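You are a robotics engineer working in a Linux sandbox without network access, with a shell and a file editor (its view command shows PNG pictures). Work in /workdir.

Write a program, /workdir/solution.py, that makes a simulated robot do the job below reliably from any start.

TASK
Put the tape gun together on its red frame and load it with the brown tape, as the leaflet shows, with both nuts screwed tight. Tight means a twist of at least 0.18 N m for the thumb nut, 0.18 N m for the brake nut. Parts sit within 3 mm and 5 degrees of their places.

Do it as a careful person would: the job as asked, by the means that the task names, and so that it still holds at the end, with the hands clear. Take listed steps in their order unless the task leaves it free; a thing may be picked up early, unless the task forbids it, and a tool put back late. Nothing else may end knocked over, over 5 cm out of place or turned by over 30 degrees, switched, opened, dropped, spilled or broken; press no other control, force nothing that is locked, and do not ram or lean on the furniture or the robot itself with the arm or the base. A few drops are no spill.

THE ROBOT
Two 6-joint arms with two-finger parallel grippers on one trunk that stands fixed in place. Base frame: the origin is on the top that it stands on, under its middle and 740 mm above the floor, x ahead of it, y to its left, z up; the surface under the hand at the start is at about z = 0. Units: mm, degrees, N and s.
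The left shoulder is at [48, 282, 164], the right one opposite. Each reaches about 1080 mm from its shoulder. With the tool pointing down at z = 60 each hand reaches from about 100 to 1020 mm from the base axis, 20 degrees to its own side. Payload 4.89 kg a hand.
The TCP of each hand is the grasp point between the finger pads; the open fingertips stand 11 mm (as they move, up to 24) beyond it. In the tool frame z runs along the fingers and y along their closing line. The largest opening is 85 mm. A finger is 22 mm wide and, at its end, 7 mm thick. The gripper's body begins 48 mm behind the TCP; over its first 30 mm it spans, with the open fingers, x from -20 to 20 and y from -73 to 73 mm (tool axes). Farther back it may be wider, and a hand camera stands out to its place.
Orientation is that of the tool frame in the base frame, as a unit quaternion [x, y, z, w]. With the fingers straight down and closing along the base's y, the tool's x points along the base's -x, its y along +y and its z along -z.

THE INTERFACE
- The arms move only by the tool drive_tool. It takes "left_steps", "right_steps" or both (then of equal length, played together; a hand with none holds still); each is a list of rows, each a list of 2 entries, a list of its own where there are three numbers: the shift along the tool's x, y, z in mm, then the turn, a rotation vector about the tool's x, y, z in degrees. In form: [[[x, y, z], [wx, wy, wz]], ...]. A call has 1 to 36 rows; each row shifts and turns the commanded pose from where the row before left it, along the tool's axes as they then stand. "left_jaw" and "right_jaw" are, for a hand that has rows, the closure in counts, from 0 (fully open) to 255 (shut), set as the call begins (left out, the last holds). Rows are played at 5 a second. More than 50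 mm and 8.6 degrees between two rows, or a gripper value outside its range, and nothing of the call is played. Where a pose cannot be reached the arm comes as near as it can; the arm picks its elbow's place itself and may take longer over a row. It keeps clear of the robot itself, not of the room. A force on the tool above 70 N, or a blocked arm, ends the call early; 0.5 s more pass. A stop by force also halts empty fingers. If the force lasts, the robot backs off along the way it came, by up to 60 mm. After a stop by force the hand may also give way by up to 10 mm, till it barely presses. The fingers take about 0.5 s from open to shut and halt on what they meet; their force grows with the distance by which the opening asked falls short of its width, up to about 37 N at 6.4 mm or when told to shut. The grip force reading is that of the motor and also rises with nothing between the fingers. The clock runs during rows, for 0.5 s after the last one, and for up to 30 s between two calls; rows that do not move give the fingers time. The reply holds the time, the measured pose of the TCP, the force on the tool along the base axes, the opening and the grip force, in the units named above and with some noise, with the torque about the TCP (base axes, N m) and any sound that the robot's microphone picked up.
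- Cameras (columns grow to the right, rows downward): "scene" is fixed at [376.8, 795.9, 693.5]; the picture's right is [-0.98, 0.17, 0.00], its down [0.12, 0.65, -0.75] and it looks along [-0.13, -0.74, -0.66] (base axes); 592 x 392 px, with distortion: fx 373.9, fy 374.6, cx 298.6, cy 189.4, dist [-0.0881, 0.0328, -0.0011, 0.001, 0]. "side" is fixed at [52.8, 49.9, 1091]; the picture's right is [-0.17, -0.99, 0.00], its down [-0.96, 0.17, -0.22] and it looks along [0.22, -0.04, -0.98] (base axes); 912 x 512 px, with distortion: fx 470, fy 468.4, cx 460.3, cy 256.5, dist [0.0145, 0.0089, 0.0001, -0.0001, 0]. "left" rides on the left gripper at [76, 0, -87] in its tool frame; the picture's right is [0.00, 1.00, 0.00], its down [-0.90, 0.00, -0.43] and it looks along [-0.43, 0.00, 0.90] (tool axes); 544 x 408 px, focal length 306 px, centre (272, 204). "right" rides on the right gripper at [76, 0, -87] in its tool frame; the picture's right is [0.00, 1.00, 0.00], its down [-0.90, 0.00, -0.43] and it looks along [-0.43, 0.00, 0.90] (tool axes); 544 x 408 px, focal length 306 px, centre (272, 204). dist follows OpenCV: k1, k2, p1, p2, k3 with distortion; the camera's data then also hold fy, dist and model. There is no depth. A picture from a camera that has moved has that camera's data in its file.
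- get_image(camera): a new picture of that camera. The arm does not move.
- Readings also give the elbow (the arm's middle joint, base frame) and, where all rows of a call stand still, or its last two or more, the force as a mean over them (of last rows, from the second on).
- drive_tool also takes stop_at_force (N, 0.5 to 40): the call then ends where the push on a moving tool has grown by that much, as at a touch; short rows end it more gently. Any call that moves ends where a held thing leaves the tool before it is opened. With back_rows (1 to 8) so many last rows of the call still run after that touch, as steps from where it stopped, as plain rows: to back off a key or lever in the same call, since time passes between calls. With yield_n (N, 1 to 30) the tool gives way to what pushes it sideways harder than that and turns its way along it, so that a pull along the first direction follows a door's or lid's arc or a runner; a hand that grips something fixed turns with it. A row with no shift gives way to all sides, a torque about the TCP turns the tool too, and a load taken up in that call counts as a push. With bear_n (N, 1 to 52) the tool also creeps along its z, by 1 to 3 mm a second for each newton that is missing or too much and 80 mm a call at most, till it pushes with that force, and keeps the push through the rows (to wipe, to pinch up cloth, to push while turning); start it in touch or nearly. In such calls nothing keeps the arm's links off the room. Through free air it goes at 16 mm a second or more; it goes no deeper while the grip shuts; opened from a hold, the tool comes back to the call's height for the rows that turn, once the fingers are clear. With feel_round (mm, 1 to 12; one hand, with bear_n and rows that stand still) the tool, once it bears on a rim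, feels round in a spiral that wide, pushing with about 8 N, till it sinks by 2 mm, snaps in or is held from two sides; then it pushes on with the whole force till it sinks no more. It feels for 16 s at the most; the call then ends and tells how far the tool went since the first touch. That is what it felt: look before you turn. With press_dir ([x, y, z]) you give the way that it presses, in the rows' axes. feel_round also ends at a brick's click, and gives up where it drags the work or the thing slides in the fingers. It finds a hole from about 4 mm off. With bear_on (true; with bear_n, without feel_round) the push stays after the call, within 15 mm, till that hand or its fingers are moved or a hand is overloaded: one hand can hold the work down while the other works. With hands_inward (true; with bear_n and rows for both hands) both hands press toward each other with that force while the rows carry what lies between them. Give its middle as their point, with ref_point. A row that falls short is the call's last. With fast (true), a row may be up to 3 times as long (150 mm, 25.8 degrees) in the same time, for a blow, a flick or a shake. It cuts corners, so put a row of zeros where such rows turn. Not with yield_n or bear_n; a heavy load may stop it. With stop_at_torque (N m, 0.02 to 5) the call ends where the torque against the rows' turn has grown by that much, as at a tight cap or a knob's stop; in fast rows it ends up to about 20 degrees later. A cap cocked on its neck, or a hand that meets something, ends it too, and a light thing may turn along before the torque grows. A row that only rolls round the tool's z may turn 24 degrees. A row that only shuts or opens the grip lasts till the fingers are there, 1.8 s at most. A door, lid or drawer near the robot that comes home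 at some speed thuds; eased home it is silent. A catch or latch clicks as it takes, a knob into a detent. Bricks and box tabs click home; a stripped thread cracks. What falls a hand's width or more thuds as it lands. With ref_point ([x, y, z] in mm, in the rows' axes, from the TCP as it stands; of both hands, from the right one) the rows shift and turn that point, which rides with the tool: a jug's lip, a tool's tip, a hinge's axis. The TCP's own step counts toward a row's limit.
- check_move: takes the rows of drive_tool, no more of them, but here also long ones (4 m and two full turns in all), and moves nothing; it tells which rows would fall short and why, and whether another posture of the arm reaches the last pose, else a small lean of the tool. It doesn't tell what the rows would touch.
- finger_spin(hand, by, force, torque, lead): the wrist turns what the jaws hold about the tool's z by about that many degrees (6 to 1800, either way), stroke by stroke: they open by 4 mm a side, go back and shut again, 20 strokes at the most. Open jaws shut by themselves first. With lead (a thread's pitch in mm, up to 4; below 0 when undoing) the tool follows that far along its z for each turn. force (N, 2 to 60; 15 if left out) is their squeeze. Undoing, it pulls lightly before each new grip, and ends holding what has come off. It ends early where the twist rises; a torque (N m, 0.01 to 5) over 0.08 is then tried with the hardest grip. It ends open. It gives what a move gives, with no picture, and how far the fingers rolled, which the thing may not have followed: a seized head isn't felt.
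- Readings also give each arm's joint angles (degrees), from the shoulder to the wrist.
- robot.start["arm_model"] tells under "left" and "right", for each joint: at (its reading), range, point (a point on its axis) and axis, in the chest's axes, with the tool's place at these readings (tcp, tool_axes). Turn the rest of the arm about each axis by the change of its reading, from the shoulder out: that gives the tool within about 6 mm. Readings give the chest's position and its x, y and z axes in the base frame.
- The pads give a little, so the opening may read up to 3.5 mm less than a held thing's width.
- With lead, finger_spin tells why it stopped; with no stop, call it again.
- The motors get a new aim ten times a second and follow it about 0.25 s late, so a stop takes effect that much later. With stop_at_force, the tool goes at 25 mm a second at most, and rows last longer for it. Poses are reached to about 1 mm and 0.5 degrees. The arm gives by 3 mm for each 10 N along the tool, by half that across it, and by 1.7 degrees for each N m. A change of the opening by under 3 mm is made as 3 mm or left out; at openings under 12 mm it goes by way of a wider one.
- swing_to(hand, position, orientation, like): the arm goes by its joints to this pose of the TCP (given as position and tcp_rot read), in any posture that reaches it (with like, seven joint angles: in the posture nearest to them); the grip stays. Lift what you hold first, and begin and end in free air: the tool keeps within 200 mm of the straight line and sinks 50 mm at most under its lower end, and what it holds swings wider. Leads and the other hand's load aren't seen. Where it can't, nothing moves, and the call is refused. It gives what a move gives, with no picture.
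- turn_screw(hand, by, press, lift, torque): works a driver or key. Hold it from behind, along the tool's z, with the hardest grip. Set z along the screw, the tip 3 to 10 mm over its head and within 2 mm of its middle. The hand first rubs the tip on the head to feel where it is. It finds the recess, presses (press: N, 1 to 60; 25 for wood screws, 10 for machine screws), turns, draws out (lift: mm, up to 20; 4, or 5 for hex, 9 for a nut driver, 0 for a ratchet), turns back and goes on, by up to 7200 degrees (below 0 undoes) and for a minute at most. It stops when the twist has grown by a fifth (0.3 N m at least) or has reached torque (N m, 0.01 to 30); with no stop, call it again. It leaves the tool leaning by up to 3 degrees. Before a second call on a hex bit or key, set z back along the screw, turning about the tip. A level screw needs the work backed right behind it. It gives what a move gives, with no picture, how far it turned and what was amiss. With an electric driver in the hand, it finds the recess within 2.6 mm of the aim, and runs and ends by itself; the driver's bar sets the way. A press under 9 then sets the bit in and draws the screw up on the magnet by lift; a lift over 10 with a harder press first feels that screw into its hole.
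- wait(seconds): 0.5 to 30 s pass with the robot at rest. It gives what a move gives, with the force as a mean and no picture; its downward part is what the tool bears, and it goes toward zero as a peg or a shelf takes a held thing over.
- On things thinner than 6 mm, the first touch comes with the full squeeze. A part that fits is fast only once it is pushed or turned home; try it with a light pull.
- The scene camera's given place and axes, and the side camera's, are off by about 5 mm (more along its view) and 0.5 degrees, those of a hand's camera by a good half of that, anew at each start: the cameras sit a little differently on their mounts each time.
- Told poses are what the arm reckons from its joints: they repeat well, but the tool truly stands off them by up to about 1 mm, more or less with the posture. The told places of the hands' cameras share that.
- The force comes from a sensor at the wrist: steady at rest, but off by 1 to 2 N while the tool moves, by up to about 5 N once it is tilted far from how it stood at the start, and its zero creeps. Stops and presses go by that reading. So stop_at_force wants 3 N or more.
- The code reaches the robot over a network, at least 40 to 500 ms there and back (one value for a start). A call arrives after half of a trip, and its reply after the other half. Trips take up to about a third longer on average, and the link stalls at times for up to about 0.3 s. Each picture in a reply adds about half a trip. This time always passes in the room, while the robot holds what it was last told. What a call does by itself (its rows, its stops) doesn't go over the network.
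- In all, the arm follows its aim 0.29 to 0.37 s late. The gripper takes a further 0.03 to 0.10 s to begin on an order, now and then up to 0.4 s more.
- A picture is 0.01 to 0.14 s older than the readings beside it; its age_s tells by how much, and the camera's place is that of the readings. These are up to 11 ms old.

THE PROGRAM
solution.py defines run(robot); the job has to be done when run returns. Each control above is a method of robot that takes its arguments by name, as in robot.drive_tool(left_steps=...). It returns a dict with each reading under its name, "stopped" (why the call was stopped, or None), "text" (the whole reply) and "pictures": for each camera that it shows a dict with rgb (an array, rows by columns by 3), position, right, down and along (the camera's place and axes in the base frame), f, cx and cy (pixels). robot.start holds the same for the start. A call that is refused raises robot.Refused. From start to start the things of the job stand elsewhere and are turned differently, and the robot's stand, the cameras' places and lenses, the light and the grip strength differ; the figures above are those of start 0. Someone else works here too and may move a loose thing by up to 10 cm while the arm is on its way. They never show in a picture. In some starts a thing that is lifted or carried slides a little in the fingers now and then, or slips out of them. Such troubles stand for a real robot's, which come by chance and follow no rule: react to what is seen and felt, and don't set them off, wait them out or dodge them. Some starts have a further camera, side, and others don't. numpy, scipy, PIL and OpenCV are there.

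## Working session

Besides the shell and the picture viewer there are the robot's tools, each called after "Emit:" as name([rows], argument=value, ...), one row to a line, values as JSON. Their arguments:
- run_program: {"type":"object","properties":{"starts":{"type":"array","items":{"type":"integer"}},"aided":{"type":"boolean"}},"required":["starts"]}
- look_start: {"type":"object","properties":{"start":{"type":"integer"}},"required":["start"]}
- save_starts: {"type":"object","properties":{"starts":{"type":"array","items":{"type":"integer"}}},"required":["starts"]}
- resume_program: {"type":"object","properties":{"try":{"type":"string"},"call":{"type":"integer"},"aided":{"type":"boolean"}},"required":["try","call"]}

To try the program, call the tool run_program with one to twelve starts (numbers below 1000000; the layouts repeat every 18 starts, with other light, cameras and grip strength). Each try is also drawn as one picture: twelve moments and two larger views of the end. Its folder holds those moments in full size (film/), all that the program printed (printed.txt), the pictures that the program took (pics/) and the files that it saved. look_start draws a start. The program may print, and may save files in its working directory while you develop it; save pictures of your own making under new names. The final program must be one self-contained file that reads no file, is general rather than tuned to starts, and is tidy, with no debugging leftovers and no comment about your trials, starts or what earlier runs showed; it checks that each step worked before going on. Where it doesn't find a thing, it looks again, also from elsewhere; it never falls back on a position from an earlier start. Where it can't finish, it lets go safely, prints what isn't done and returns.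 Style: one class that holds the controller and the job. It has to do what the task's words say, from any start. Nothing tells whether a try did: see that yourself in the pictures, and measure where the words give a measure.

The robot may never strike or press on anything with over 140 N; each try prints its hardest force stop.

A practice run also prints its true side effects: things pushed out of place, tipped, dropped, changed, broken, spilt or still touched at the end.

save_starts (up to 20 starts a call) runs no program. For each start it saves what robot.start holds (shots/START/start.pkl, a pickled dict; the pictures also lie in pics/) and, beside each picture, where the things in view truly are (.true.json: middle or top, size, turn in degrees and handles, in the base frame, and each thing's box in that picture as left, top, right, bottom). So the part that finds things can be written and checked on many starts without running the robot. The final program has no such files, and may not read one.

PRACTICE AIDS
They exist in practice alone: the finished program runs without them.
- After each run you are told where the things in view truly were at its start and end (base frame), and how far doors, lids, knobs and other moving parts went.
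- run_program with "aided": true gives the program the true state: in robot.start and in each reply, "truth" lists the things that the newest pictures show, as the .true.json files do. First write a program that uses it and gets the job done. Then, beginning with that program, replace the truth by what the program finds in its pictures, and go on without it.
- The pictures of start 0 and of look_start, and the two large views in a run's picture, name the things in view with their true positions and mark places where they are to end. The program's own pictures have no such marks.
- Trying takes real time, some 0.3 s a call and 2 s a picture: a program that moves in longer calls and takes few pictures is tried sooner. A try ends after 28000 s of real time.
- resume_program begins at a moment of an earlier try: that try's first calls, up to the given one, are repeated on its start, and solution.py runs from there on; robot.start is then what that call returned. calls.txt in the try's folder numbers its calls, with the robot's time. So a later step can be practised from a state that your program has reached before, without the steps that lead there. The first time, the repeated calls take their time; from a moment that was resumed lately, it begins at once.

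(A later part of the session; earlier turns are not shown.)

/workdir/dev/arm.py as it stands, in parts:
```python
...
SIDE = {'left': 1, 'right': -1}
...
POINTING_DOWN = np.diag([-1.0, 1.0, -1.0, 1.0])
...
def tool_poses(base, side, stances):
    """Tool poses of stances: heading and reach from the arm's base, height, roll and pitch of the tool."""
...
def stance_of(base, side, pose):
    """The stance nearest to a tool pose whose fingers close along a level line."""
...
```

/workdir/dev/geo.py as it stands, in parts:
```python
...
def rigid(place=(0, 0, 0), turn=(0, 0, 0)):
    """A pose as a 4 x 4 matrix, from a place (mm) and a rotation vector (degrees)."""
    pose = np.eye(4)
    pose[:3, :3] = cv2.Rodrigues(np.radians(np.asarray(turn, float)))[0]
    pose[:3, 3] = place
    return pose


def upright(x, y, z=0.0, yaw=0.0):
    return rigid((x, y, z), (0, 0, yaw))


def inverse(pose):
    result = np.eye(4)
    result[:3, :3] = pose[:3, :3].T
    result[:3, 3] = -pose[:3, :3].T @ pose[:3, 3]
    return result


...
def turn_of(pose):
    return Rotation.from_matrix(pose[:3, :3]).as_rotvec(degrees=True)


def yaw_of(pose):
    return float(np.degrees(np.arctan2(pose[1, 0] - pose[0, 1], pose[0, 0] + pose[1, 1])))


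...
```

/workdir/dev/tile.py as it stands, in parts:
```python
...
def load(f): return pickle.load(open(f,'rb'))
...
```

```bash
cd /workdir && cat > /tmp/a.py <<'E'
import pickle,re,numpy as np
np.set_printoptions(precision=1,suppress=True,linewidth=200)
D=pickle.load(open('runs/007_start0/cm.pkl','rb'))
from collections import defaultdict
g=defaultdict(list)
for park,c,S,P,G,t,caps in D:
    ok='every row is in reach' in t
    rows=[int(x) for x in re.findall(r'row (\d+)',t)]
    g[(tuple(park),c)].append((G[c],ok,rows,len(P),S,t))
for k,v in g.items():
    v.sort(key=lambda a:a[0])
    print(k,len(v))
    print(' '.join(f"{a[0]:.0f}{'+' if a[1] else ('-' if a[2] and min(a[2])>=a[3]-1 else '?')}" for a in v))
    for a in [a for a in v if not a[1]][-4:]: print('   ',round(a[0]),a[4],a[3],a[5][:260])
E
python3 /tmp/a.py; cat runs/007_start0/printed.txt | head -30
```

```text
((0, 330, 450, 0, 0), 0) 110
-13- -12- -11- -11- -8- -7- -7- -7- -6- -6- -2- -1- -1- 0- 0- 2- 3- 3- 4- 4- 6- 6- 6- 6- 6- 7- 8- 8- 8- 9- 9- 10- 10- 11- 11- 12- 12- 13- 13- 14+ 15- 16- 16+ 17- 17- 17+ 17- 18- 19+ 19+ 20+ 22+ 22+ 22+ 22+ 22+ 23+ 24+ 25+ 26- 27- 27+ 27+ 28+ 28+ 28+ 28+ 28+ 29+ 29+ 29+ 29+ 29+ 30+ 30+ 30+ 31+ 32+ 32+ 32+ 32+ 33+ 33+ 34- 34+ 34+ 35+ 35+ 36+ 36+ 38+ 38+ 38+ 38+ 38+ 38+ 38+ 38+ 38+ 39+ 39+ 39+ 40+ 40+ 40+ 42+ 43+ 43+ 44+ 44+
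    18 [ -11.5  141.3   74.3 -155.3    2. ] 8 left hand would fall short: row 8 (row 8: the arm would meet the robot's body; short by 10.0 mm and 0.0 degrees; no clear posture reaches the last pose from here; it does with the tool turned by [15.0, 3.0, 1.0] degrees about the base axes)
    26 [  0.5 132.4  99.8  32.  -18.3] 5 left hand would fall short: row 5 (row 5: the arm would meet the robot's body; short by 42.0 mm and 0.0 degrees; no clear posture reaches the last pose from here; it does with the tool turned by [3.0, 14.0, 3.0] degrees about the base axes)
    27 [ -3.3 145.3  64.5 141.5   0. ] 9 left hand would fall short: row 9 (row 9: the arm would meet the robot's body; short by 17.0 mm and 0.0 degrees; no clear posture reaches the last pose from here; it does with the tool turned by [-1.0, 15.0, 0.0] degrees about the base axes)
    34 [ -1.4 198.9  35.2 -86.6   0. ] 5 left hand would fall short: row 5 (row 5: the arm would meet the robot's body; short by 4.0 mm and 0.0 degrees; no clear posture reaches the last pose from here; it does with the tool turned by [-1.0, 15.0, 0.0] degrees about the base axes)
((0, 330, 450, 0, 0), 1) 110
-14- -14- -13- -13+ -12+ -11+ -11+ -10+ -9+ -7- -4+ -2+ -1+ -1+ 1+ 1+ 2+ 5+ 6+ 6+ 7+ 7+ 9+ 9+ 10+ 11+ 11+ 11+ 12+ 12+ 12+ 13+ 13+ 16+ 16+ 16+ 17+ 18+ 18+ 18+ 19+ 19+ 19+ 19+ 20+ 20+ 21+ 21+ 21+ 22+ 23+ 25+ 26+ 26+ 27+ 28+ 28+ 29+ 29+ 29+ 29+ 30+ 30+ 30+ 30+ 30+ 31+ 31+ 31+ 33+ 34+ 34+ 34+ 34+ 35+ 35+ 35+ 35+ 35+ 35+ 35+ 36+ 37+ 37+ 37+ 37+ 38+ 38+ 38+ 39+ 39+ 39+ 39+ 40+ 41+ 41+ 41+ 41+ 41+ 42+ 42+ 42+ 42+ 42+ 43+ 44+ 44+ 44+ 44+ 45+
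    -14 [-72.1 414.1  42.6 -80.7 -21.2] 9 left hand would fall short: row 9 (row 9: the arm would meet the robot's body; short by 26.0 mm and 3.0 degrees; no clear posture reaches the last pose from here; it does with the tool turned by [25.0, 13.0, -11.0] degrees about the base axes)
    -14 [-73.  385.1 119.2  58.2   0. ] 5 left hand would fall short: row 5 (row 5: the arm would meet the robot's body; short by 24.0 mm and 3.0 degrees; no clear posture reaches the last pose from here; it does with the tool turned by [-15.0, 4.0, 0.0] degrees about the base axes)
    -13 [-69.5 431.6  45.  -17.5   0. ] 5 left hand would fall short: row 5 (row 5: the arm would meet the robot's body; short by 16.0 mm and 2.0 degrees; no clear posture reaches the last pose from here; it does with the tool turned by [-2.0, 30.0, 0.0] degrees about the base axes)
    -7 [-72.1 334.7  57.3  -2.3   3.9] 4 left hand would fall short: row 4 (row 4: the arm would meet the robot's body; short by 16.0 mm and 2.0 degrees; no clear posture reaches the last pose from here; it does with the tool turned by [-4.0, 14.0, 1.0] degrees about the base axes)
((0, 330, 450, 0, 0), 2) 110
-14- -14- -13- -12- -12- -12- -11- -10- -10- -9- -9- -8- -8- -7- -6- -5- -5- -2- -2- -2- -1- 0? 2- 2+ 2- 3- 3- 3- 4- 4- 4- 5- 7+ 7- 7- 10+ 10+ 10- 11+ 12- 12- 12- 12+ 13+ 14- 14+ 15+ 17+ 17+ 18+ 19? 19+ 21+ 21+ 21+ 22+ 22+ 22+ 23+ 23+ 23+ 23+ 24+ 25+ 25+ 25+ 26+ 26+ 26+ 27+ 28+ 28+ 28+ 28+ 29+ 30+ 30+ 31+ 32+ 32+ 32+ 35+ 35+ 36+ 36+ 37+ 38+ 38+ 38+ 39+ 39+ 39+ 39+ 40+ 40+ 41+ 41+ 41+ 41+ 42+ 42+ 42+ 43+ 43+ 43+ 43+ 43+ 44+ 44+ 45+
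    12 [-51.7 637.2 167.5 143.2 -23.7] 8 left hand would fall short: row 8 (row 8: the arm would meet the other arm; short by 57.0 mm and 3.0 degrees; another posture of the arm reaches the last pose)
    12 [-61.  776.4 149.5 109.9  18.7] 6 left hand would fall short: row 6 (row 6: the arm would meet the other arm; short by 48.0 mm and 3.0 degrees; another posture of the arm reaches the last pose)
    14 [-69.7 770.3  94.3 -51.   -6.3] 7 left hand would fall short: row 7 (row 7: the arm would meet the other arm; short by 28.0 mm and 2.0 degrees; no clear posture reaches the last pose from here; it does with the tool turned by [8.0, 13.0, -2.0] degrees about the base axes)
    19 [-62.8 785.4 133.2 -55.7  10.6] 7 left hand would fall short: row 5, 6, 7 (row 5: the arm would meet the other arm; short by 97.0 mm and 17.0 degrees; another posture of the arm reaches the last pose)
((0, 200, 680, 0, 0), 2) 110
-15- -13- -13- -13- -13- -13- -12- -12- -12- -12- -11- -11- -10- -10- -10- -9- -9- -9- -8- -8- -7- -7- -6- -6- -6- -5- -4- -3- -2- -2- -2- -1- -0- 1- 3- 4- 4- 4- 4- 4- 5- 5- 5+ 5- 6- 7- 7- 8- 8+ 8+ 9- 10- 10+ 10+ 11+ 12+ 12- 12+ 12- 14+ 15+ 16+ 16+ 16+ 17- 17- 18+ 18+ 19+ 20+ 21+ 22+ 23+ 23+ 23+ 25+ 26+ 27+ 29+ 29+ 29+ 32+ 33+ 34+ 34+ 34+ 34+ 35+ 35+ 37+ 38+ 39+ 39+ 39+ 39+ 39+ 40+ 41+ 41+ 42+ 42+ 42+ 42+ 42+ 42+ 43+ 43+ 43+ 45+ 45+
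    12 [ -68.4  602.9   32.6 -127.2    0. ] 9 left hand would fall short: row 9 (row 9: the arm would meet the other arm; short by 6.0 mm and 0.0 degrees; no clear posture reaches the last pose from here; it does with the tool turned by [-14.0, 4.0, 0.0] degrees about the base axes)
    12 [-69.2 679.4 124.8 -95.7   0. ] 8 left hand would fall short: row 8 (row 8: the arm would meet the other arm; short by 18.0 mm and 1.0 degrees; no clear posture reaches the last pose from here; it does with the tool turned by [-13.0, 7.0, 0.0] degrees about the base axes)
    17 [-73.2 564.1 140.1 -26.3   0. ] 5 left hand would fall short: row 5 (row 5: the arm would meet the other arm; short by 9.0 mm and 1.0 degrees; no clear posture reaches the last pose from here; it does with the tool turned by [-12.0, -9.0, 0.0] degrees about the base axes)
    17 [-68.8 722.1  20.9 -41.8   0. ] 7 left hand would fall short: row 7 (row 7: the arm would meet the other arm; short by 21.0 mm and 1.0 degrees; no clear posture reaches the last pose from here; it does with the tool turned by [5.0, 14.0, 0.0] degrees about the base axes)
((75, 200, 680, 0, 0), 2) 110
-14- -14- -12- -12- -10- -10- -10- -9- -8- -7- -7- -6- -6- -5- -3- -3- 1- 2- 2+ 3- 3- 3- 3- 3- 4- 5- 6- 7- 7- 8- 9+ 10+ 10- 11+ 11+ 11+ 11+ 11+ 11+ 11+ 12+ 13+ 13+ 13+ 14- 14+ 14+ 15+ 15+ 15+ 15+ 15- 16+ 18+ 19+ 21+ 21+ 22+ 23+ 23+ 23+ 24+ 24+ 24+ 25+ 25+ 25+ 26+ 26+ 27+ 27+ 28+ 29+ 29+ 29- 29+ 30+ 31+ 31+ 31- 31+ 32+ 32+ 33+ 35+ 35+ 36+ 36+ 36+ 36+ 36+ 37+ 38+ 38+ 38+ 39+ 39+ 40+ 40+ 40+ 41+ 41+ 41+ 41+ 41+ 42+ 43+ 43+ 44+ 44+
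    14 [ -71.1  728.9   30.6 -162.9   23.7] 12 left hand would fall short: row 12 (row 12: the arm would meet the robot's body; short by 24.0 mm and 1.0 degrees; no clear posture reaches the last pose from here; it does with the tool turned by [-16.0, 22.0, -12.0] degrees about the base axes)
    15 [-79.5 687.2 166.9 108.1   0. ] 7 left hand would fall short: row 7 (row 7: the arm would meet the other arm; short by 4.0 mm and 0.0 degrees; no clear posture reaches the last pose from here; it does with the tool turned by [-13.0, -7.0, 0.0] degrees about the base axes)
    29 [ -73.3  671.7   32.9 -107.2    1.7] 8 left hand would fall short: row 8 (row 8: the arm would meet the robot's body; short by 6.0 mm and 0.0 degrees; no clear posture reaches the last pose from here; it does with the tool turned by [-11.0, -11.0, 0.0] degrees about the base axes)
    31 [-77.  672.8  32.2  98.1  20.5] 7 left hand would fall short: row 7 (row 7: the arm would meet the robot's body; short by 4.0 mm and 0.0 degrees; no clear posture reaches the last pose from here; it does with the tool turned by [-13.0, -5.0, 5.0] degrees about the base axes)
right [0, 330, 450, 0, 0] err [-0.1  0.1 -0.1] [ 0.   -0.11  0.  ] None [0.0, -19.4, 0.0, 90.5, 71.2, 90.0, 0.0] [-81.0, -412.8, 564.8] [ -81.47 -282.04  564.78] [55.]
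left [0, 330, 450, 0, 0] err [-0.3  0.3 -0.6] [ 0.   -0.11  0.  ] None [-0.1, -19.5, 0.0, 90.6, 71.2, 90.0, 0.0] [-82.2, 413.0, 565.2] [-81.78 281.87 564.61] [55.]
left [-20, 400, 300, 0, 0] err [-0.55  0.33  0.  ] [-0.21  0.15 -0.15] None [19.9, -12.4, 0.0, 107.8, 95.5, 89.8, -0.2] [-27.9, 444.0, 578.9] [-72.38 321.05 579.15] [52.22]
left [-20, 400, 290, 0, 0] err [-0.05  0.03 -0.1 ] [-0.23  0.04 -0.15] None [19.8, -12.2, 0.0, 109.2, 97.0, 89.8, -0.2] [-26.9, 444.0, 579.0] [-71.19 320.66 579.44] [50.85]
left [-20, 400, 280, 0, 0] err [-0.35  0.23  0.  ] [-0.23  0.04 -0.15] None [19.8, -12.0, 0.0, 110.5, 98.6, 89.8, -0.2] [-26.0, 444.0, 580.0] [-70.24 320.3  579.65] [49.49]
left [-20, 400, 270, 0, 0] err [-0.05  0.13 -0.2 ] [-0.23  0.04 -0.15] None [19.8, -11.8, 0.0, 111.8, 100.1, 89.8, -0.2] [-23.9, 442.9, 579.8] [-68.31 319.6  580.08] [48.2]
left [-20, 400, 260, 0, 0] err [-0.25  0.13  0.2 ] [-0.23  0.04 -0.15] None [19.8, -11.5, 0.0, 113.1, 101.6, 89.8, -0.2] [-21.9, 442.1, 579.9] [-66.7  319.04 580.44] [46.96]
left [-20, 400, 250, 0, 0] err [-0.25  0.13 -0.3 ] [-0.23  0.04 -0.15] None [19.8, -11.2, 0.0, 114.3, 103.2, 89.8, -0.2] [-19.9, 441.2, 581.0] [-64.44 318.22 580.92] [45.64]
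left [-20, 400, 240, 0, 0] err [0.05 0.13 0.  ] [-0.23  0.04 -0.15] None [19.9, -10.8, 0.0, 115.5, 104.8, 89.8, -0.2] [-17.2, 441.0, 580.9] [-61.79 317.24 581.46] [44.49]
left [-20, 400, 230, 0, 0] err [ 0.15 -0.07 -0.6 ] [-0.23  0.04 -0.15] None [19.9, -10.4, 0.0, 116.8, 106.4, 89.8, -0.2] [-14.0, 439.0, 582.1] [-58.69 316.15 582.09] [43.24]
left [-20, 400, 220, 0, 0] err [-0.05  0.13  0.3 ] [-0.23  0.04 -0.15] None [19.9, -10.0, 0.0, 117.9, 108.0, 89.8, -0.2] [-12.0, 437.9, 583.1] [-56.16 315.21 582.56] [42.14]
left [-20, 400, 210, 0, 0] err [ 0.15  0.13 -0.3 ] [-0.23  0.04 -0.15] None [19.9, -9.4, 0.0, 119.0, 109.7, 89.8, -0.2] [-8.1, 437.0, 583.0] [-52.38 313.84 583.25] [40.94]
right [0, 330, 450, 0, 0] err [-0.1  0.1  0. ] [0. 0. 0.] None [0.0, -19.3, 0.0, 90.4, 71.1, 90.0, 0.0] [-81.0, -412.8, 564.8] [ -80.95 -282.04  564.96] [55.]
left [-20, 400, 300, 0, 0] err [ 0.05  0.23 -0.7 ] [-0.23  0.04 -0.15] None [19.9, -12.3, 0.0, 107.9, 95.6, 89.8, -0.2] [-28.0, 444.0, 578.8] [-72.18 320.97 579.2 ] [52.11]
right [0, 200, 680, 0, 0] err [-0.7  0.3  0. ] [0. 0. 0.] None [0.1, -12.3, 0.0, 41.4, 29.1, 90.0, 0.1] [-31.2, -413.0, 578.9] [ -30.87 -282.14  579.22] [25.34]
left [-20, 400, 300, 0, 0] err [ 0.15  0.13 -0.7 ] [-0.23  0.04 -0.15] None [19.9, -12.3, 0.0, 107.9, 95.6, 89.8, -0.2] [-28.0, 444.0, 578.8] [-72.05 320.94 579.23] [52.13]
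right [75, 200, 680, 0, 0] err [-0.03  0.03  0.4 ] [ 0.25  0.05 -0.21] None [74.9, -12.3, 0.0, 41.3, 29.2, 89.9, 0.1] [29.9, -506.0, 579.0] [ -97.02 -472.04  579.1 ] [25.38]
left [-20, 400, 300, 0, 0] err [ 0.15  0.13 -0.7 ] [-0.23  0.04 -0.15] None [19.9, -12.3, 0.0, 107.9, 95.6, 89.8, -0.2] [-28.0, 444.0, 578.8] [-72.05 320.94 579.23] [52.13]
```

View /workdir/start0/pics/000_scene.png

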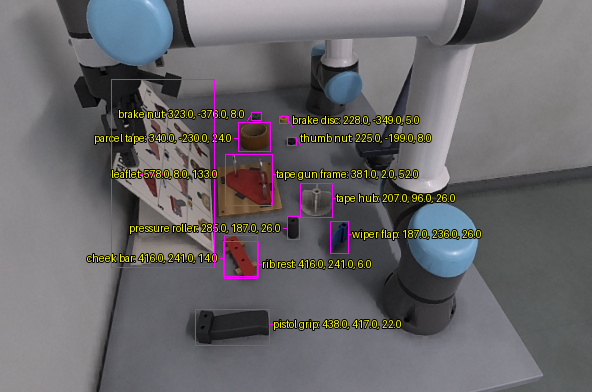

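View /workdir/start0/pics/000_side.png

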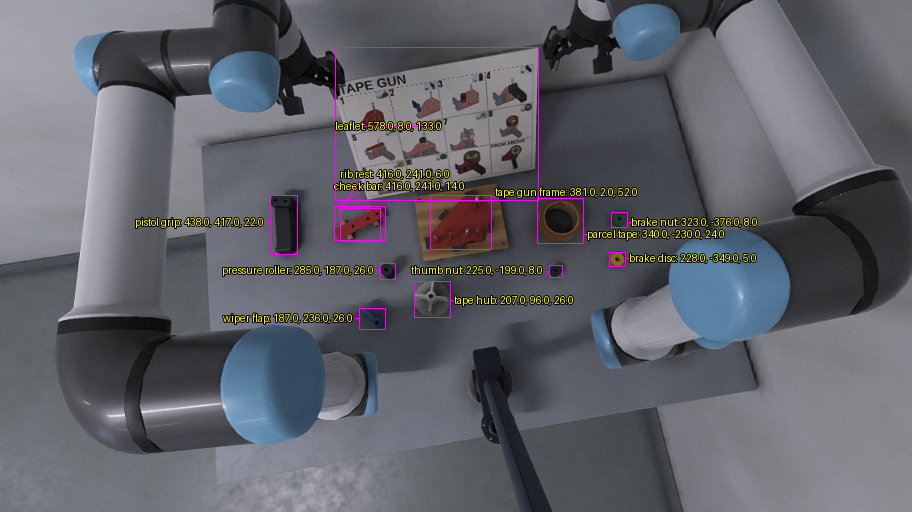

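```bash
cd /workdir && python3 -c "
import json
d=json.load(open('shots/0/pics/000_side.true.json'))
for t in d if isinstance(d,list) else d['things']: print(t)
"; ls shots/0/pics; cat runs/007_start0/printed.txt | tail -30; cat dev/base.py
```

```text
{'name': 'wiper flap', 'centre': [187.0, 236.0, 26.0], 'size': [18.0, 60.0, 51.0], 'yaw': -56.0, 'tilt': 0, 'foot_top_z': [0.0, 51.0], 'box': [359, 308, 385, 329]}
{'name': 'pressure roller', 'centre': [285.0, 187.0, 26.0], 'size': [28.0, 28.0, 51.0], 'yaw': 101.0, 'tilt': 0, 'foot_top_z': [0.0, 51.0], 'box': [380, 263, 395, 279]}
{'name': 'pistol grip', 'centre': [438.0, 417.0, 22.0], 'size': [62.0, 133.0, 44.0], 'yaw': -104.0, 'tilt': 0, 'foot_top_z': [0.0, 44.0], 'box': [270, 195, 297, 254]}
{'name': 'cheek bar', 'centre': [416.0, 241.0, 14.0], 'size': [123.0, 28.0, 4.0], 'yaw': -71.0, 'tilt': 0, 'foot_top_z': [12.0, 16.0], 'box': [334, 206, 385, 240]}
{'name': 'tape hub', 'centre': [207.0, 96.0, 26.0], 'size': [84.0, 84.0, 52.0], 'yaw': -15.0, 'tilt': 0, 'foot_top_z': [0.0, 52.0], 'box': [414, 281, 450, 317]}
{'name': 'parcel tape', 'centre': [340.0, -230.0, 24.0], 'size': [98.0, 98.0, 48.0], 'yaw': 1.0, 'tilt': 0, 'foot_top_z': [0.0, 48.0], 'box': [537, 198, 583, 243]}
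{'name': 'brake disc', 'centre': [228.0, -349.0, 5.0], 'size': [32.0, 32.0, 10.0], 'yaw': -93.0, 'tilt': 0, 'foot_top_z': [0.0, 10.0], 'box': [609, 252, 625, 266]}
{'name': 'thumb nut', 'centre': [225.0, -199.0, 8.0], 'size': [28.0, 28.0, 16.0], 'yaw': -59.0, 'tilt': 0, 'foot_top_z': [0.0, 16.0], 'box': [549, 265, 562, 277]}
{'name': 'brake nut', 'centre': [323.0, -376.0, 8.0], 'size': [36.0, 36.0, 16.0], 'yaw': 48.0, 'tilt': 0, 'foot_top_z': [0.0, 16.0], 'box': [611, 212, 627, 227]}
{'name': 'leaflet', 'centre': [578.0, 8.0, 133.0], 'size': [420.0, 193.0, 265.0], 'yaw': -89.0, 'tilt': 0, 'foot_top_z': [0.0, 265.0], 'box': [335, 47, 538, 200]}
{'name': 'rib rest', 'centre': [416.0, 241.0, 6.0], 'size': [50.0, 82.0, 12.0], 'yaw': 19.0, 'tilt': 0, 'foot_top_z': [0.0, 12.0], 'box': [340, 208, 380, 241]}
{'name': 'tape gun frame', 'centre': [381.0, 2.0, 52.0], 'size': [155.0, 119.0, 80.0], 'yaw': -90.0, 'tilt': 0, 'foot_top_z': [12.0, 92.0], 'box': [430, 195, 491, 249]}
000_left.json
000_left.png
000_left.true.json
000_right.json
000_right.png
000_right.true.json
000_scene.json
000_scene.png
000_scene.true.json
000_side.json
000_side.png
000_side.true.json
right [0, 330, 450, 0, 0] err [-0.1  0.1 -0.1] [ 0.   -0.11  0.  ] None [0.0, -19.4, 0.0, 90.5, 71.2, 90.0, 0.0] [-81.0, -412.8, 564.8] [ -81.47 -282.04  564.78] [55.]
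left [0, 330, 450, 0, 0] err [-0.3  0.3 -0.6] [ 0.   -0.11  0.  ] None [-0.1, -19.5, 0.0, 90.6, 71.2, 90.0, 0.0] [-82.2, 413.0, 565.2] [-81.78 281.87 564.61] [55.]
left [-20, 400, 300, 0, 0] err [-0.55  0.33  0.  ] [-0.21  0.15 -0.15] None [19.9, -12.4, 0.0, 107.8, 95.5, 89.8, -0.2] [-27.9, 444.0, 578.9] [-72.38 321.05 579.15] [52.22]
left [-20, 400, 290, 0, 0] err [-0.05  0.03 -0.1 ] [-0.23  0.04 -0.15] None [19.8, -12.2, 0.0, 109.2, 97.0, 89.8, -0.2] [-26.9, 444.0, 579.0] [-71.19 320.66 579.44] [50.85]
left [-20, 400, 280, 0, 0] err [-0.35  0.23  0.  ] [-0.23  0.04 -0.15] None [19.8, -12.0, 0.0, 110.5, 98.6, 89.8, -0.2] [-26.0, 444.0, 580.0] [-70.24 320.3  579.65] [49.49]
left [-20, 400, 270, 0, 0] err [-0.05  0.13 -0.2 ] [-0.23  0.04 -0.15] None [19.8, -11.8, 0.0, 111.8, 100.1, 89.8, -0.2] [-23.9, 442.9, 579.8] [-68.31 319.6  580.08] [48.2]
left [-20, 400, 260, 0, 0] err [-0.25  0.13  0.2 ] [-0.23  0.04 -0.15] None [19.8, -11.5, 0.0, 113.1, 101.6, 89.8, -0.2] [-21.9, 442.1, 579.9] [-66.7  319.04 580.44] [46.96]
left [-20, 400, 250, 0, 0] err [-0.25  0.13 -0.3 ] [-0.23  0.04 -0.15] None [19.8, -11.2, 0.0, 114.3, 103.2, 89.8, -0.2] [-19.9, 441.2, 581.0] [-64.44 318.22 580.92] [45.64]
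left [-20, 400, 240, 0, 0] err [0.05 0.13 0.  ] [-0.23  0.04 -0.15] None [19.9, -10.8, 0.0, 115.5, 104.8, 89.8, -0.2] [-17.2, 441.0, 580.9] [-61.79 317.24 581.46] [44.49]
left [-20, 400, 230, 0, 0] err [ 0.15 -0.07 -0.6 ] [-0.23  0.04 -0.15] None [19.9, -10.4, 0.0, 116.8, 106.4, 89.8, -0.2] [-14.0, 439.0, 582.1] [-58.69 316.15 582.09] [43.24]
left [-20, 400, 220, 0, 0] err [-0.05  0.13  0.3 ] [-0.23  0.04 -0.15] None [19.9, -10.0, 0.0, 117.9, 108.0, 89.8, -0.2] [-12.0, 437.9, 583.1] [-56.16 315.21 582.56] [42.14]
left [-20, 400, 210, 0, 0] err [ 0.15  0.13 -0.3 ] [-0.23  0.04 -0.15] None [19.9, -9.4, 0.0, 119.0, 109.7, 89.8, -0.2] [-8.1, 437.0, 583.0] [-52.38 313.84 583.25] [40.94]
right [0, 330, 450, 0, 0] err [-0.1  0.1  0. ] [0. 0. 0.] None [0.0, -19.3, 0.0, 90.4, 71.1, 90.0, 0.0] [-81.0, -412.8, 564.8] [ -80.95 -282.04  564.96] [55.]
left [-20, 400, 300, 0, 0] err [ 0.05  0.23 -0.7 ] [-0.23  0.04 -0.15] None [19.9, -12.3, 0.0, 107.9, 95.6, 89.8, -0.2] [-28.0, 444.0, 578.8] [-72.18 320.97 579.2 ] [52.11]
right [0, 200, 680, 0, 0] err [-0.7  0.3  0. ] [0. 0. 0.] None [0.1, -12.3, 0.0, 41.4, 29.1, 90.0, 0.1] [-31.2, -413.0, 578.9] [ -30.87 -282.14  579.22] [25.34]
left [-20, 400, 300, 0, 0] err [ 0.15  0.13 -0.7 ] [-0.23  0.04 -0.15] None [19.9, -12.3, 0.0, 107.9, 95.6, 89.8, -0.2] [-28.0, 444.0, 578.8] [-72.05 320.94 579.23] [52.13]
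right [75, 200, 680, 0, 0] err [-0.03  0.03  0.4 ] [ 0.25  0.05 -0.21] None [74.9, -12.3, 0.0, 41.3, 29.2, 89.9, 0.1] [29.9, -506.0, 579.0] [ -97.02 -472.04  579.1 ] [25.38]
left [-20, 400, 300, 0, 0] err [ 0.15  0.13 -0.7 ] [-0.23  0.04 -0.15] None [19.9, -12.3, 0.0, 107.9, 95.6, 89.8, -0.2] [-28.0, 444.0, 578.8] [-72.05 320.94 579.23] [52.13]
import numpy as np, cv2, pickle
from scipy.spatial.transform import Rotation as Rot

def down(yaw=0.0, pitch=0.0):
    """tool pointing down, yawed about base z; pitch>0 swings the fingers toward +x (before yaw)"""
    return Rot.from_euler('z', yaw, degrees=True) * Rot.from_euler('y', -pitch, degrees=True) * Rot.from_quat([0,1,0,0])

class Dev:
    def __init__(s, robot):
        s.r = robot; s.last = robot.start; s.n = 0
    def pose(s, h):
        return np.array(s.last[h+'_position'], float), Rot.from_quat(s.last[h+'_tcp_rot'])
    def call(s, name, **k):
        s.last = getattr(s.r, name)(**k); return s.last
    def rows(s, p0, R0, p1, R1, step=45., astep=8.):
        rv = (R0.inv()*R1).as_rotvec(degrees=True)
        n = max(1, int(np.ceil(max(np.linalg.norm(p1-p0)/step, np.linalg.norm(rv)/astep))))
        out=[]; R=R0; d=(p1-p0)/n; dR=Rot.from_rotvec(rv/n, degrees=True)
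        for i in range(n):
            out.append([R.inv().apply(d).tolist(), (rv/n).tolist()]); R=R*dR
        return out
    def move(s, h, p, R=None, jaw=None, step=45., still=0, **k):
        p0,R0 = s.pose(h); p=np.array(p,float); R = R0 if R is None else R
        rows = s.rows(p0,R0,p,R,step)+[[[0,0,0],[0,0,0]]]*still
        while rows:
            a={h+'_steps':rows[:36]}; rows=rows[36:]
            if jaw is not None: a[h+'_jaw']=int(jaw)
            r=s.call('drive_tool', **a, **k)
            if r['stopped']: print('stopped', r['stopped']); break
        p1,R1=s.pose(h)
        print(h,'->',p.round(1),'err',(p1-p).round(2), round(np.degrees((R1.inv()*R).magnitude()),2),'F',r[h+'_force'],'w',r[h+'_grip_width'],'t',r['time'], list(r['pictures']), r[h+'_joint angles'])
        return r
    def snap(s, cam, name):
        q=s.r.get_image(camera=cam); p=q['pictures'][cam]; r=s.last
        d=dict(p); d['pose']={h:(r[h+'_position'], r[h+'_tcp_rot']) for h in ('left','right')}; d['truth']=q.get('truth')
        pickle.dump(d, open(f'snap_{name}.pkl','wb'))
        return p
    def look(s, h, target, dist, yaw=0, pitch=0):
        R=down(yaw,pitch); al=R.apply([-0.43,0,0.903]); c=np.array(target)-al*dist
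        return s.move(h, c-R.apply([76,0,-87]), R)
```

```bash
cd /workdir && cat > dev/x.py <<'E'
import pickle
STILL=[[0,0,0],[0,0,0]]
def counts(w): return int(round(np.interp(w,[0,10.5,21.3,28.1,31.3,42.4,64.5,85.3],[255,224,192,170,160,128,64,0])))
class X:
    def __init__(s,robot):
        s.r=robot; s.last=robot.start; s.base={h:np.array([60.,420.*SIDE[h]]) for h in SIDE}
        s.aim={h:s.pose(h) for h in SIDE}
        np.set_printoptions(precision=2,suppress=True,linewidth=170)
    def pose(s,h):
        T=np.eye(4); T[:3,:3]=Rotation.from_quat(s.last[h+'_tcp_rot']).as_matrix(); T[:3,3]=s.last[h+'_position']; return T
    def rows(s,a,poses):
        out=[]
        for p in poses:
            d=inverse(a)@p; out.append([d[:3,3].tolist(),turn_of(d).tolist()]); a=p
        return out
    def line(s,h,a,b,k=1):
        n=int(np.ceil(max(np.hypot(np.radians(b[0]-a[0])*(max(a[1],b[1])+60),np.linalg.norm((b-a)[1:3]))/42,(abs(b[0]-a[0]+b[3]-a[3])+abs(b[4]-a[4]))/7.5,abs(b[0]-a[0])/7.5,1)/k))
        return tool_poses(s.base[h],SIDE[h],a+np.linspace(0,1,n+1)[1:,None]*(b-a))
    def go(s,h,st,**k):
        P=s.line(h,stance_of(s.base[h],SIDE[h],s.aim[h]),np.array(st,float)); rows=s.rows(s.aim[h],P)+[STILL]
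        while rows:
            s.last=s.r.drive_tool(**{h+'_steps':rows[:36]},**k); rows=rows[36:]
        s.aim[h]=P[-1]; s.show(h,'go')
    def show(s,h,t):
        r=s.last; print(f"{t:8s}",h,r[h+'_position'],'err',s.pose(h)[:3,3]-s.aim[h][:3,3],turn_of(s.pose(h)@inverse(s.aim[h])),'F',r[h+'_force'],'T',r[h+'_wrist_torque'],'w',r[h+'_grip_width'],r[h+'_finger_force'],'t',r['time'],r['stopped'])
        extra=[l for l in r['text'].split('\n') if not l.startswith(('left_','right_','time','chest'))]
        if extra: print('      ',extra)
    def to(s,h,x,y,z,yaw,pitch=0,**k):
        s.go(h,stance_of(s.base[h],SIDE[h],upright(x,y,z,yaw)@POINTING_DOWN@rigid(turn=(0,pitch,0))),**k)
    def dz(s,h,d,step=20,still=1,**k):
        n=int(np.ceil(abs(d)/step)); s.last=s.r.drive_tool(**{h+'_steps':[[[0,0,-d/n],[0,0,0]]]*n+[STILL]*still},**k)
        s.aim[h]=s.aim[h]@rigid((0,0,-d)); s.show(h,'dz')
        if s.last['stopped']: s.aim[h]=s.pose(h)
    def jaw(s,h,w,n=4):
        s.last=s.r.drive_tool(**{h+'_steps':[STILL]*n,h+'_jaw':counts(w)}); s.show(h,'jaw')
    def snap(s,cam,name):
        q=s.r.get_image(camera=cam); p=q['pictures'][cam]; r=s.last
        d=dict(p); d['pose']={h:(r[h+'_position'], r[h+'_tcp_rot']) for h in ('left','right')}; d['truth']=q.get('truth'); d['width']=r.get(cam+'_grip_width')
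        pickle.dump(d, open(f'snap_{name}.pkl','wb')); return d
E
cat > dev/e6.py <<'E'
def run(robot):
    x=X(robot)
    T={t['name']:t for t in robot.start['truth']}
    F=upright(381-43.3,2-9,0,-90)
    # name, origin offset, target uv z, grasp xy, closing dir (deg in part), tip z, width, open, hand
    J=[('wiper flap',(1,-21.8),(-73,0,16),(0,0),0,26,16,'left',66),
       ('pressure roller',(0,0),(-40,0,16),(0,0),90,26,28,'left',76),
       ('pistol grip',(-20.5,54),(0,0,24),(19.5,-42),13.3,12,35,'left',86),
       ('cheek bar',(23.5,0),(0,0,68),(-22,0),90,-5,28,'left',86),
       ('thumb nut',(0,0),(0,0,72),(0,0),90,6,28,'right',86),
       ('tape hub',(0,0),(35,70,16),(0,0),45,28,28,'left',92),
       ('parcel tape',(0,0),(35,70,19),(0,0),45,26,12,'right',68),
       ('brake disc',(0,0),(35,70,68),(0,0),90,1.5,32,'right',92),
       ('brake nut',(0,0),(35,70,78),(0,0),90,3,36,'right',92)]
    x.go('right',[0,330,450,0,0]); x.go('left',[0,330,450,0,0]); cur=None
    for name,off,tg,g,cd,tz,w,h,top in J:
        print('=====',name); t=T[name]; nm=name.split()[0]+name.split()[1][0]
        if cur and cur!=h: x.go(cur,[0,330,450,0,0])
        cur=h
        P=upright(*t['centre'][:2],t['foot_top_z'][0],t['yaw'])@upright(*off)
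        goal=F@upright(*tg)
        if name in('pressure roller','thumb nut','brake disc','brake nut','parcel tape'): P=upright(*P[:3,3],-90)
        if name=='tape hub': P=upright(*P[:3,3],t['yaw']-90)
        if name=='parcel tape': g=(42.6*np.cos(np.radians(-45)),42.6*np.sin(np.radians(-45))); cd=-45
        G=upright(*g,tz+24,cd-90)
        if abs(yaw_of(goal@G))>100: G=G@upright(0,0,0,180)
        A=P@G; B=goal@G
        x.to(h,*A[:2,3],190,yaw_of(A),**{h+'_jaw':counts(w+22)}); x.snap(h,nm+'_hover')
        x.dz(h,A[2,3]+30-190); x.dz(h,-30,5,stop_at_force=8)
        x.jaw(h,0,6); x.snap(h,nm+'_grasp'); x.dz(h,20,10); x.dz(h,170-A[2,3]); x.snap(h,nm+'_lift')
        x.to(h,*B[:2,3],190,yaw_of(B))
        up=top+6-tg[2]
        x.dz(h,B[2,3]+up-190,still=2); x.snap(h,nm+'_over')
        x.dz(h,-up-3,3,stop_at_force=8); print('   above seat',x.pose(h)[2,3]-B[2,3]); x.snap(h,nm+'_in')
        if 'nut' in name:
            for k in range(3):
                x.last=robot.finger_spin(hand=h,by=1800,force=15,torque=.25,lead=1.0 if 'thumb' in name else 1.25); x.aim[h]=x.pose(h); x.show(h,'spin'); print('   above seat',x.pose(h)[2,3]-B[2,3]); x.snap(h,nm+f'_spin{k}')
        else: x.jaw(h,w+10)
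        x.dz(h,190-x.aim[h][2,3]); x.snap(h,nm+'_after')
    x.go(cur,[0,330,450,0,0])
E
cat dev/geo.py dev/arm.py dev/x.py dev/e6.py > solution.py
```

```text
(no output)
```

Emit:
run_program(starts=[0], aided=true)

```text
start 0: the program ran to its end; ended at 439 s after 169 calls; force stops 0; side effects: none; picture: runs/008_start0/film.png
truly, at the start (base frame, mm): wiper flap middle [187.0, 236.0, 26.0], turned -56.0 degrees; pressure roller middle [285.0, 187.0, 26.0], turned 101.0 degrees; pistol grip middle [438.0, 417.0, 22.0], turned -104.0 degrees; cheek bar middle [416.0, 241.0, 14.0], turned -71.0 degrees; tape hub middle [207.0, 96.0, 26.0], turned -15.0 degrees; parcel tape middle [340.0, -230.0, 24.0], turned 1.0 degrees; brake disc middle [228.0, -349.0, 5.0], turned -93.0 degrees; thumb nut middle [225.0, -199.0, 8.0], turned -59.0 degrees; brake nut middle [323.0, -376.0, 8.0], turned 48.0 degrees; leaflet middle [578.0, 8.0, 133.0], turned -89.0 degrees; rib rest middle [416.0, 241.0, 6.0], turned 19.0 degrees; tape gun frame middle [381.0, 2.0, 52.0], turned -90.0 degrees
truly, at the end (base frame, mm): wiper flap middle [359.0, 67.0, 42.0], turned -90.0 degrees; pressure roller middle [337.0, 33.0, 42.0], turned 102.0 degrees; pistol grip middle [433.0, 421.0, 22.0], turned -98.0 degrees; cheek bar middle [417.0, 240.0, 14.0], turned -72.0 degrees; tape hub middle [407.0, -41.0, 42.0], turned 0.0 degrees; parcel tape middle [407.0, -42.0, 43.0], turned 0.0 degrees; brake disc middle [228.0, -349.0, 5.0], turned -93.0 degrees; thumb nut middle [337.0, -7.0, 80.0], turned -52.0 degrees; brake nut middle [323.0, -376.0, 8.0], turned 48.0 degrees; rib rest middle [416.0, 240.0, 6.0], turned 19.0 degrees
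] [-0.16  0.16  0.16] F [0.3, 0.3, -0.3] T [-0.05, 0.04, -0.01] w 0.0 30.2 t 414.1 None
       ["right joints allow a turn about the tool's z of: [100.0, -240.0]", 'stops so far: 1']
dz       right [323.3, -376.1, 219.1] err [ 0.3 -0.1 29.1] [-0.16  0.16  0.16] F [0.3, 0.4, -0.4] T [-0.07, 0.05, 0.0] w 0.0 30.0 t 416.7 None
       ["right joints allow a turn about the tool's z of: [100.0, -240.0]", 'stops so far: 1']
go       right [407.3, -41.3, 219.2] err [-0.4  0.7 29.2] [-0.24  0.08  0.16] F [-0.4, 0.1, -0.4] T [-0.01, -0.07, 0.01] w 0.0 29.8 t 420.8 None
       ["right joints allow a turn about the tool's z of: [50.0, -290.0]", 'stops so far: 1']
dz       right [407.3, -41.9, 154.5] err [-0.4  0.1 29.5] [-0.24  0.08  0.16] F [-0.1, 0.6, 0.3] T [-0.11, -0.02, 0.03] w 0.0 30.0 t 422.8 None
       ["right joints allow a turn about the tool's z of: [50.0, -290.0]", 'stops so far: 1']
dz       right [407.4, -41.7, 131.5] err [-0.3  0.3 29.5] [-0.24  0.08  0.16] F [0.2, 0.5, -0.1] T [-0.06, 0.01, 0.02] w 0.0 29.7 t 425.7 None
       ["right joints allow a turn about the tool's z of: [50.0, -290.0]", 'stops so far: 1']
   above seat 26.5
spin     right [407.4, -41.7, 131.5] err [0. 0. 0.] [0. 0. 0.] F [0.0, 0.4, 0.1] T [-0.05, -0.01, 0.01] w 0.0 29.5 t 428.3 the jaws are shut, and hold nothing
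       ['stops so far: 1', 'fingers rolled: 0.0', 'strokes: 0', 'stopped: the jaws are shut, and hold nothing']
   above seat 26.5
spin     right [407.4, -41.7, 131.5] err [0. 0. 0.] [0. 0. 0.] F [0.3, 0.3, -0.4] T [-0.03, 0.03, 0.02] w 0.0 29.6 t 430.9 the jaws are shut, and hold nothing
       ['stops so far: 1', 'fingers rolled: 0.0', 'strokes: 0', 'stopped: the jaws are shut, and hold nothing']
   above seat 26.5
spin     right [407.4, -41.7, 131.5] err [0. 0. 0.] [0. 0. 0.] F [0.0, 0.3, -0.3] T [-0.03, -0.02, 0.01] w 0.0 29.5 t 433.5 the jaws are shut, and hold nothing
       ['stops so far: 1', 'fingers rolled: 0.0', 'strokes: 0', 'stopped: the jaws are shut, and hold nothing']
   above seat 26.5
dz       right [407.3, -41.6, 190.0] err [-0.18 -0.15  0.  ] [0. 0. 0.] F [-0.2, 0.5, -0.6] T [-0.08, -0.04, -0.01] w 0.0 29.7 t 435.4 None
       ["right joints allow a turn about the tool's z of: [50.0, -290.0]", 'stops so far: 1']
go       right [389.2, -287.3, 448.6] err [-0.8 -1.3 -1.4] [ 0.46 -0.11 -0.23] F [-0.3, 0.8, -0.9] T [-0.12, -0.05, 0.01] w 0.0 29.7 t 439.3 None
       ["right joints allow a turn about the tool's z of: [170.0, -170.0]", 'stops so far: 1']
```

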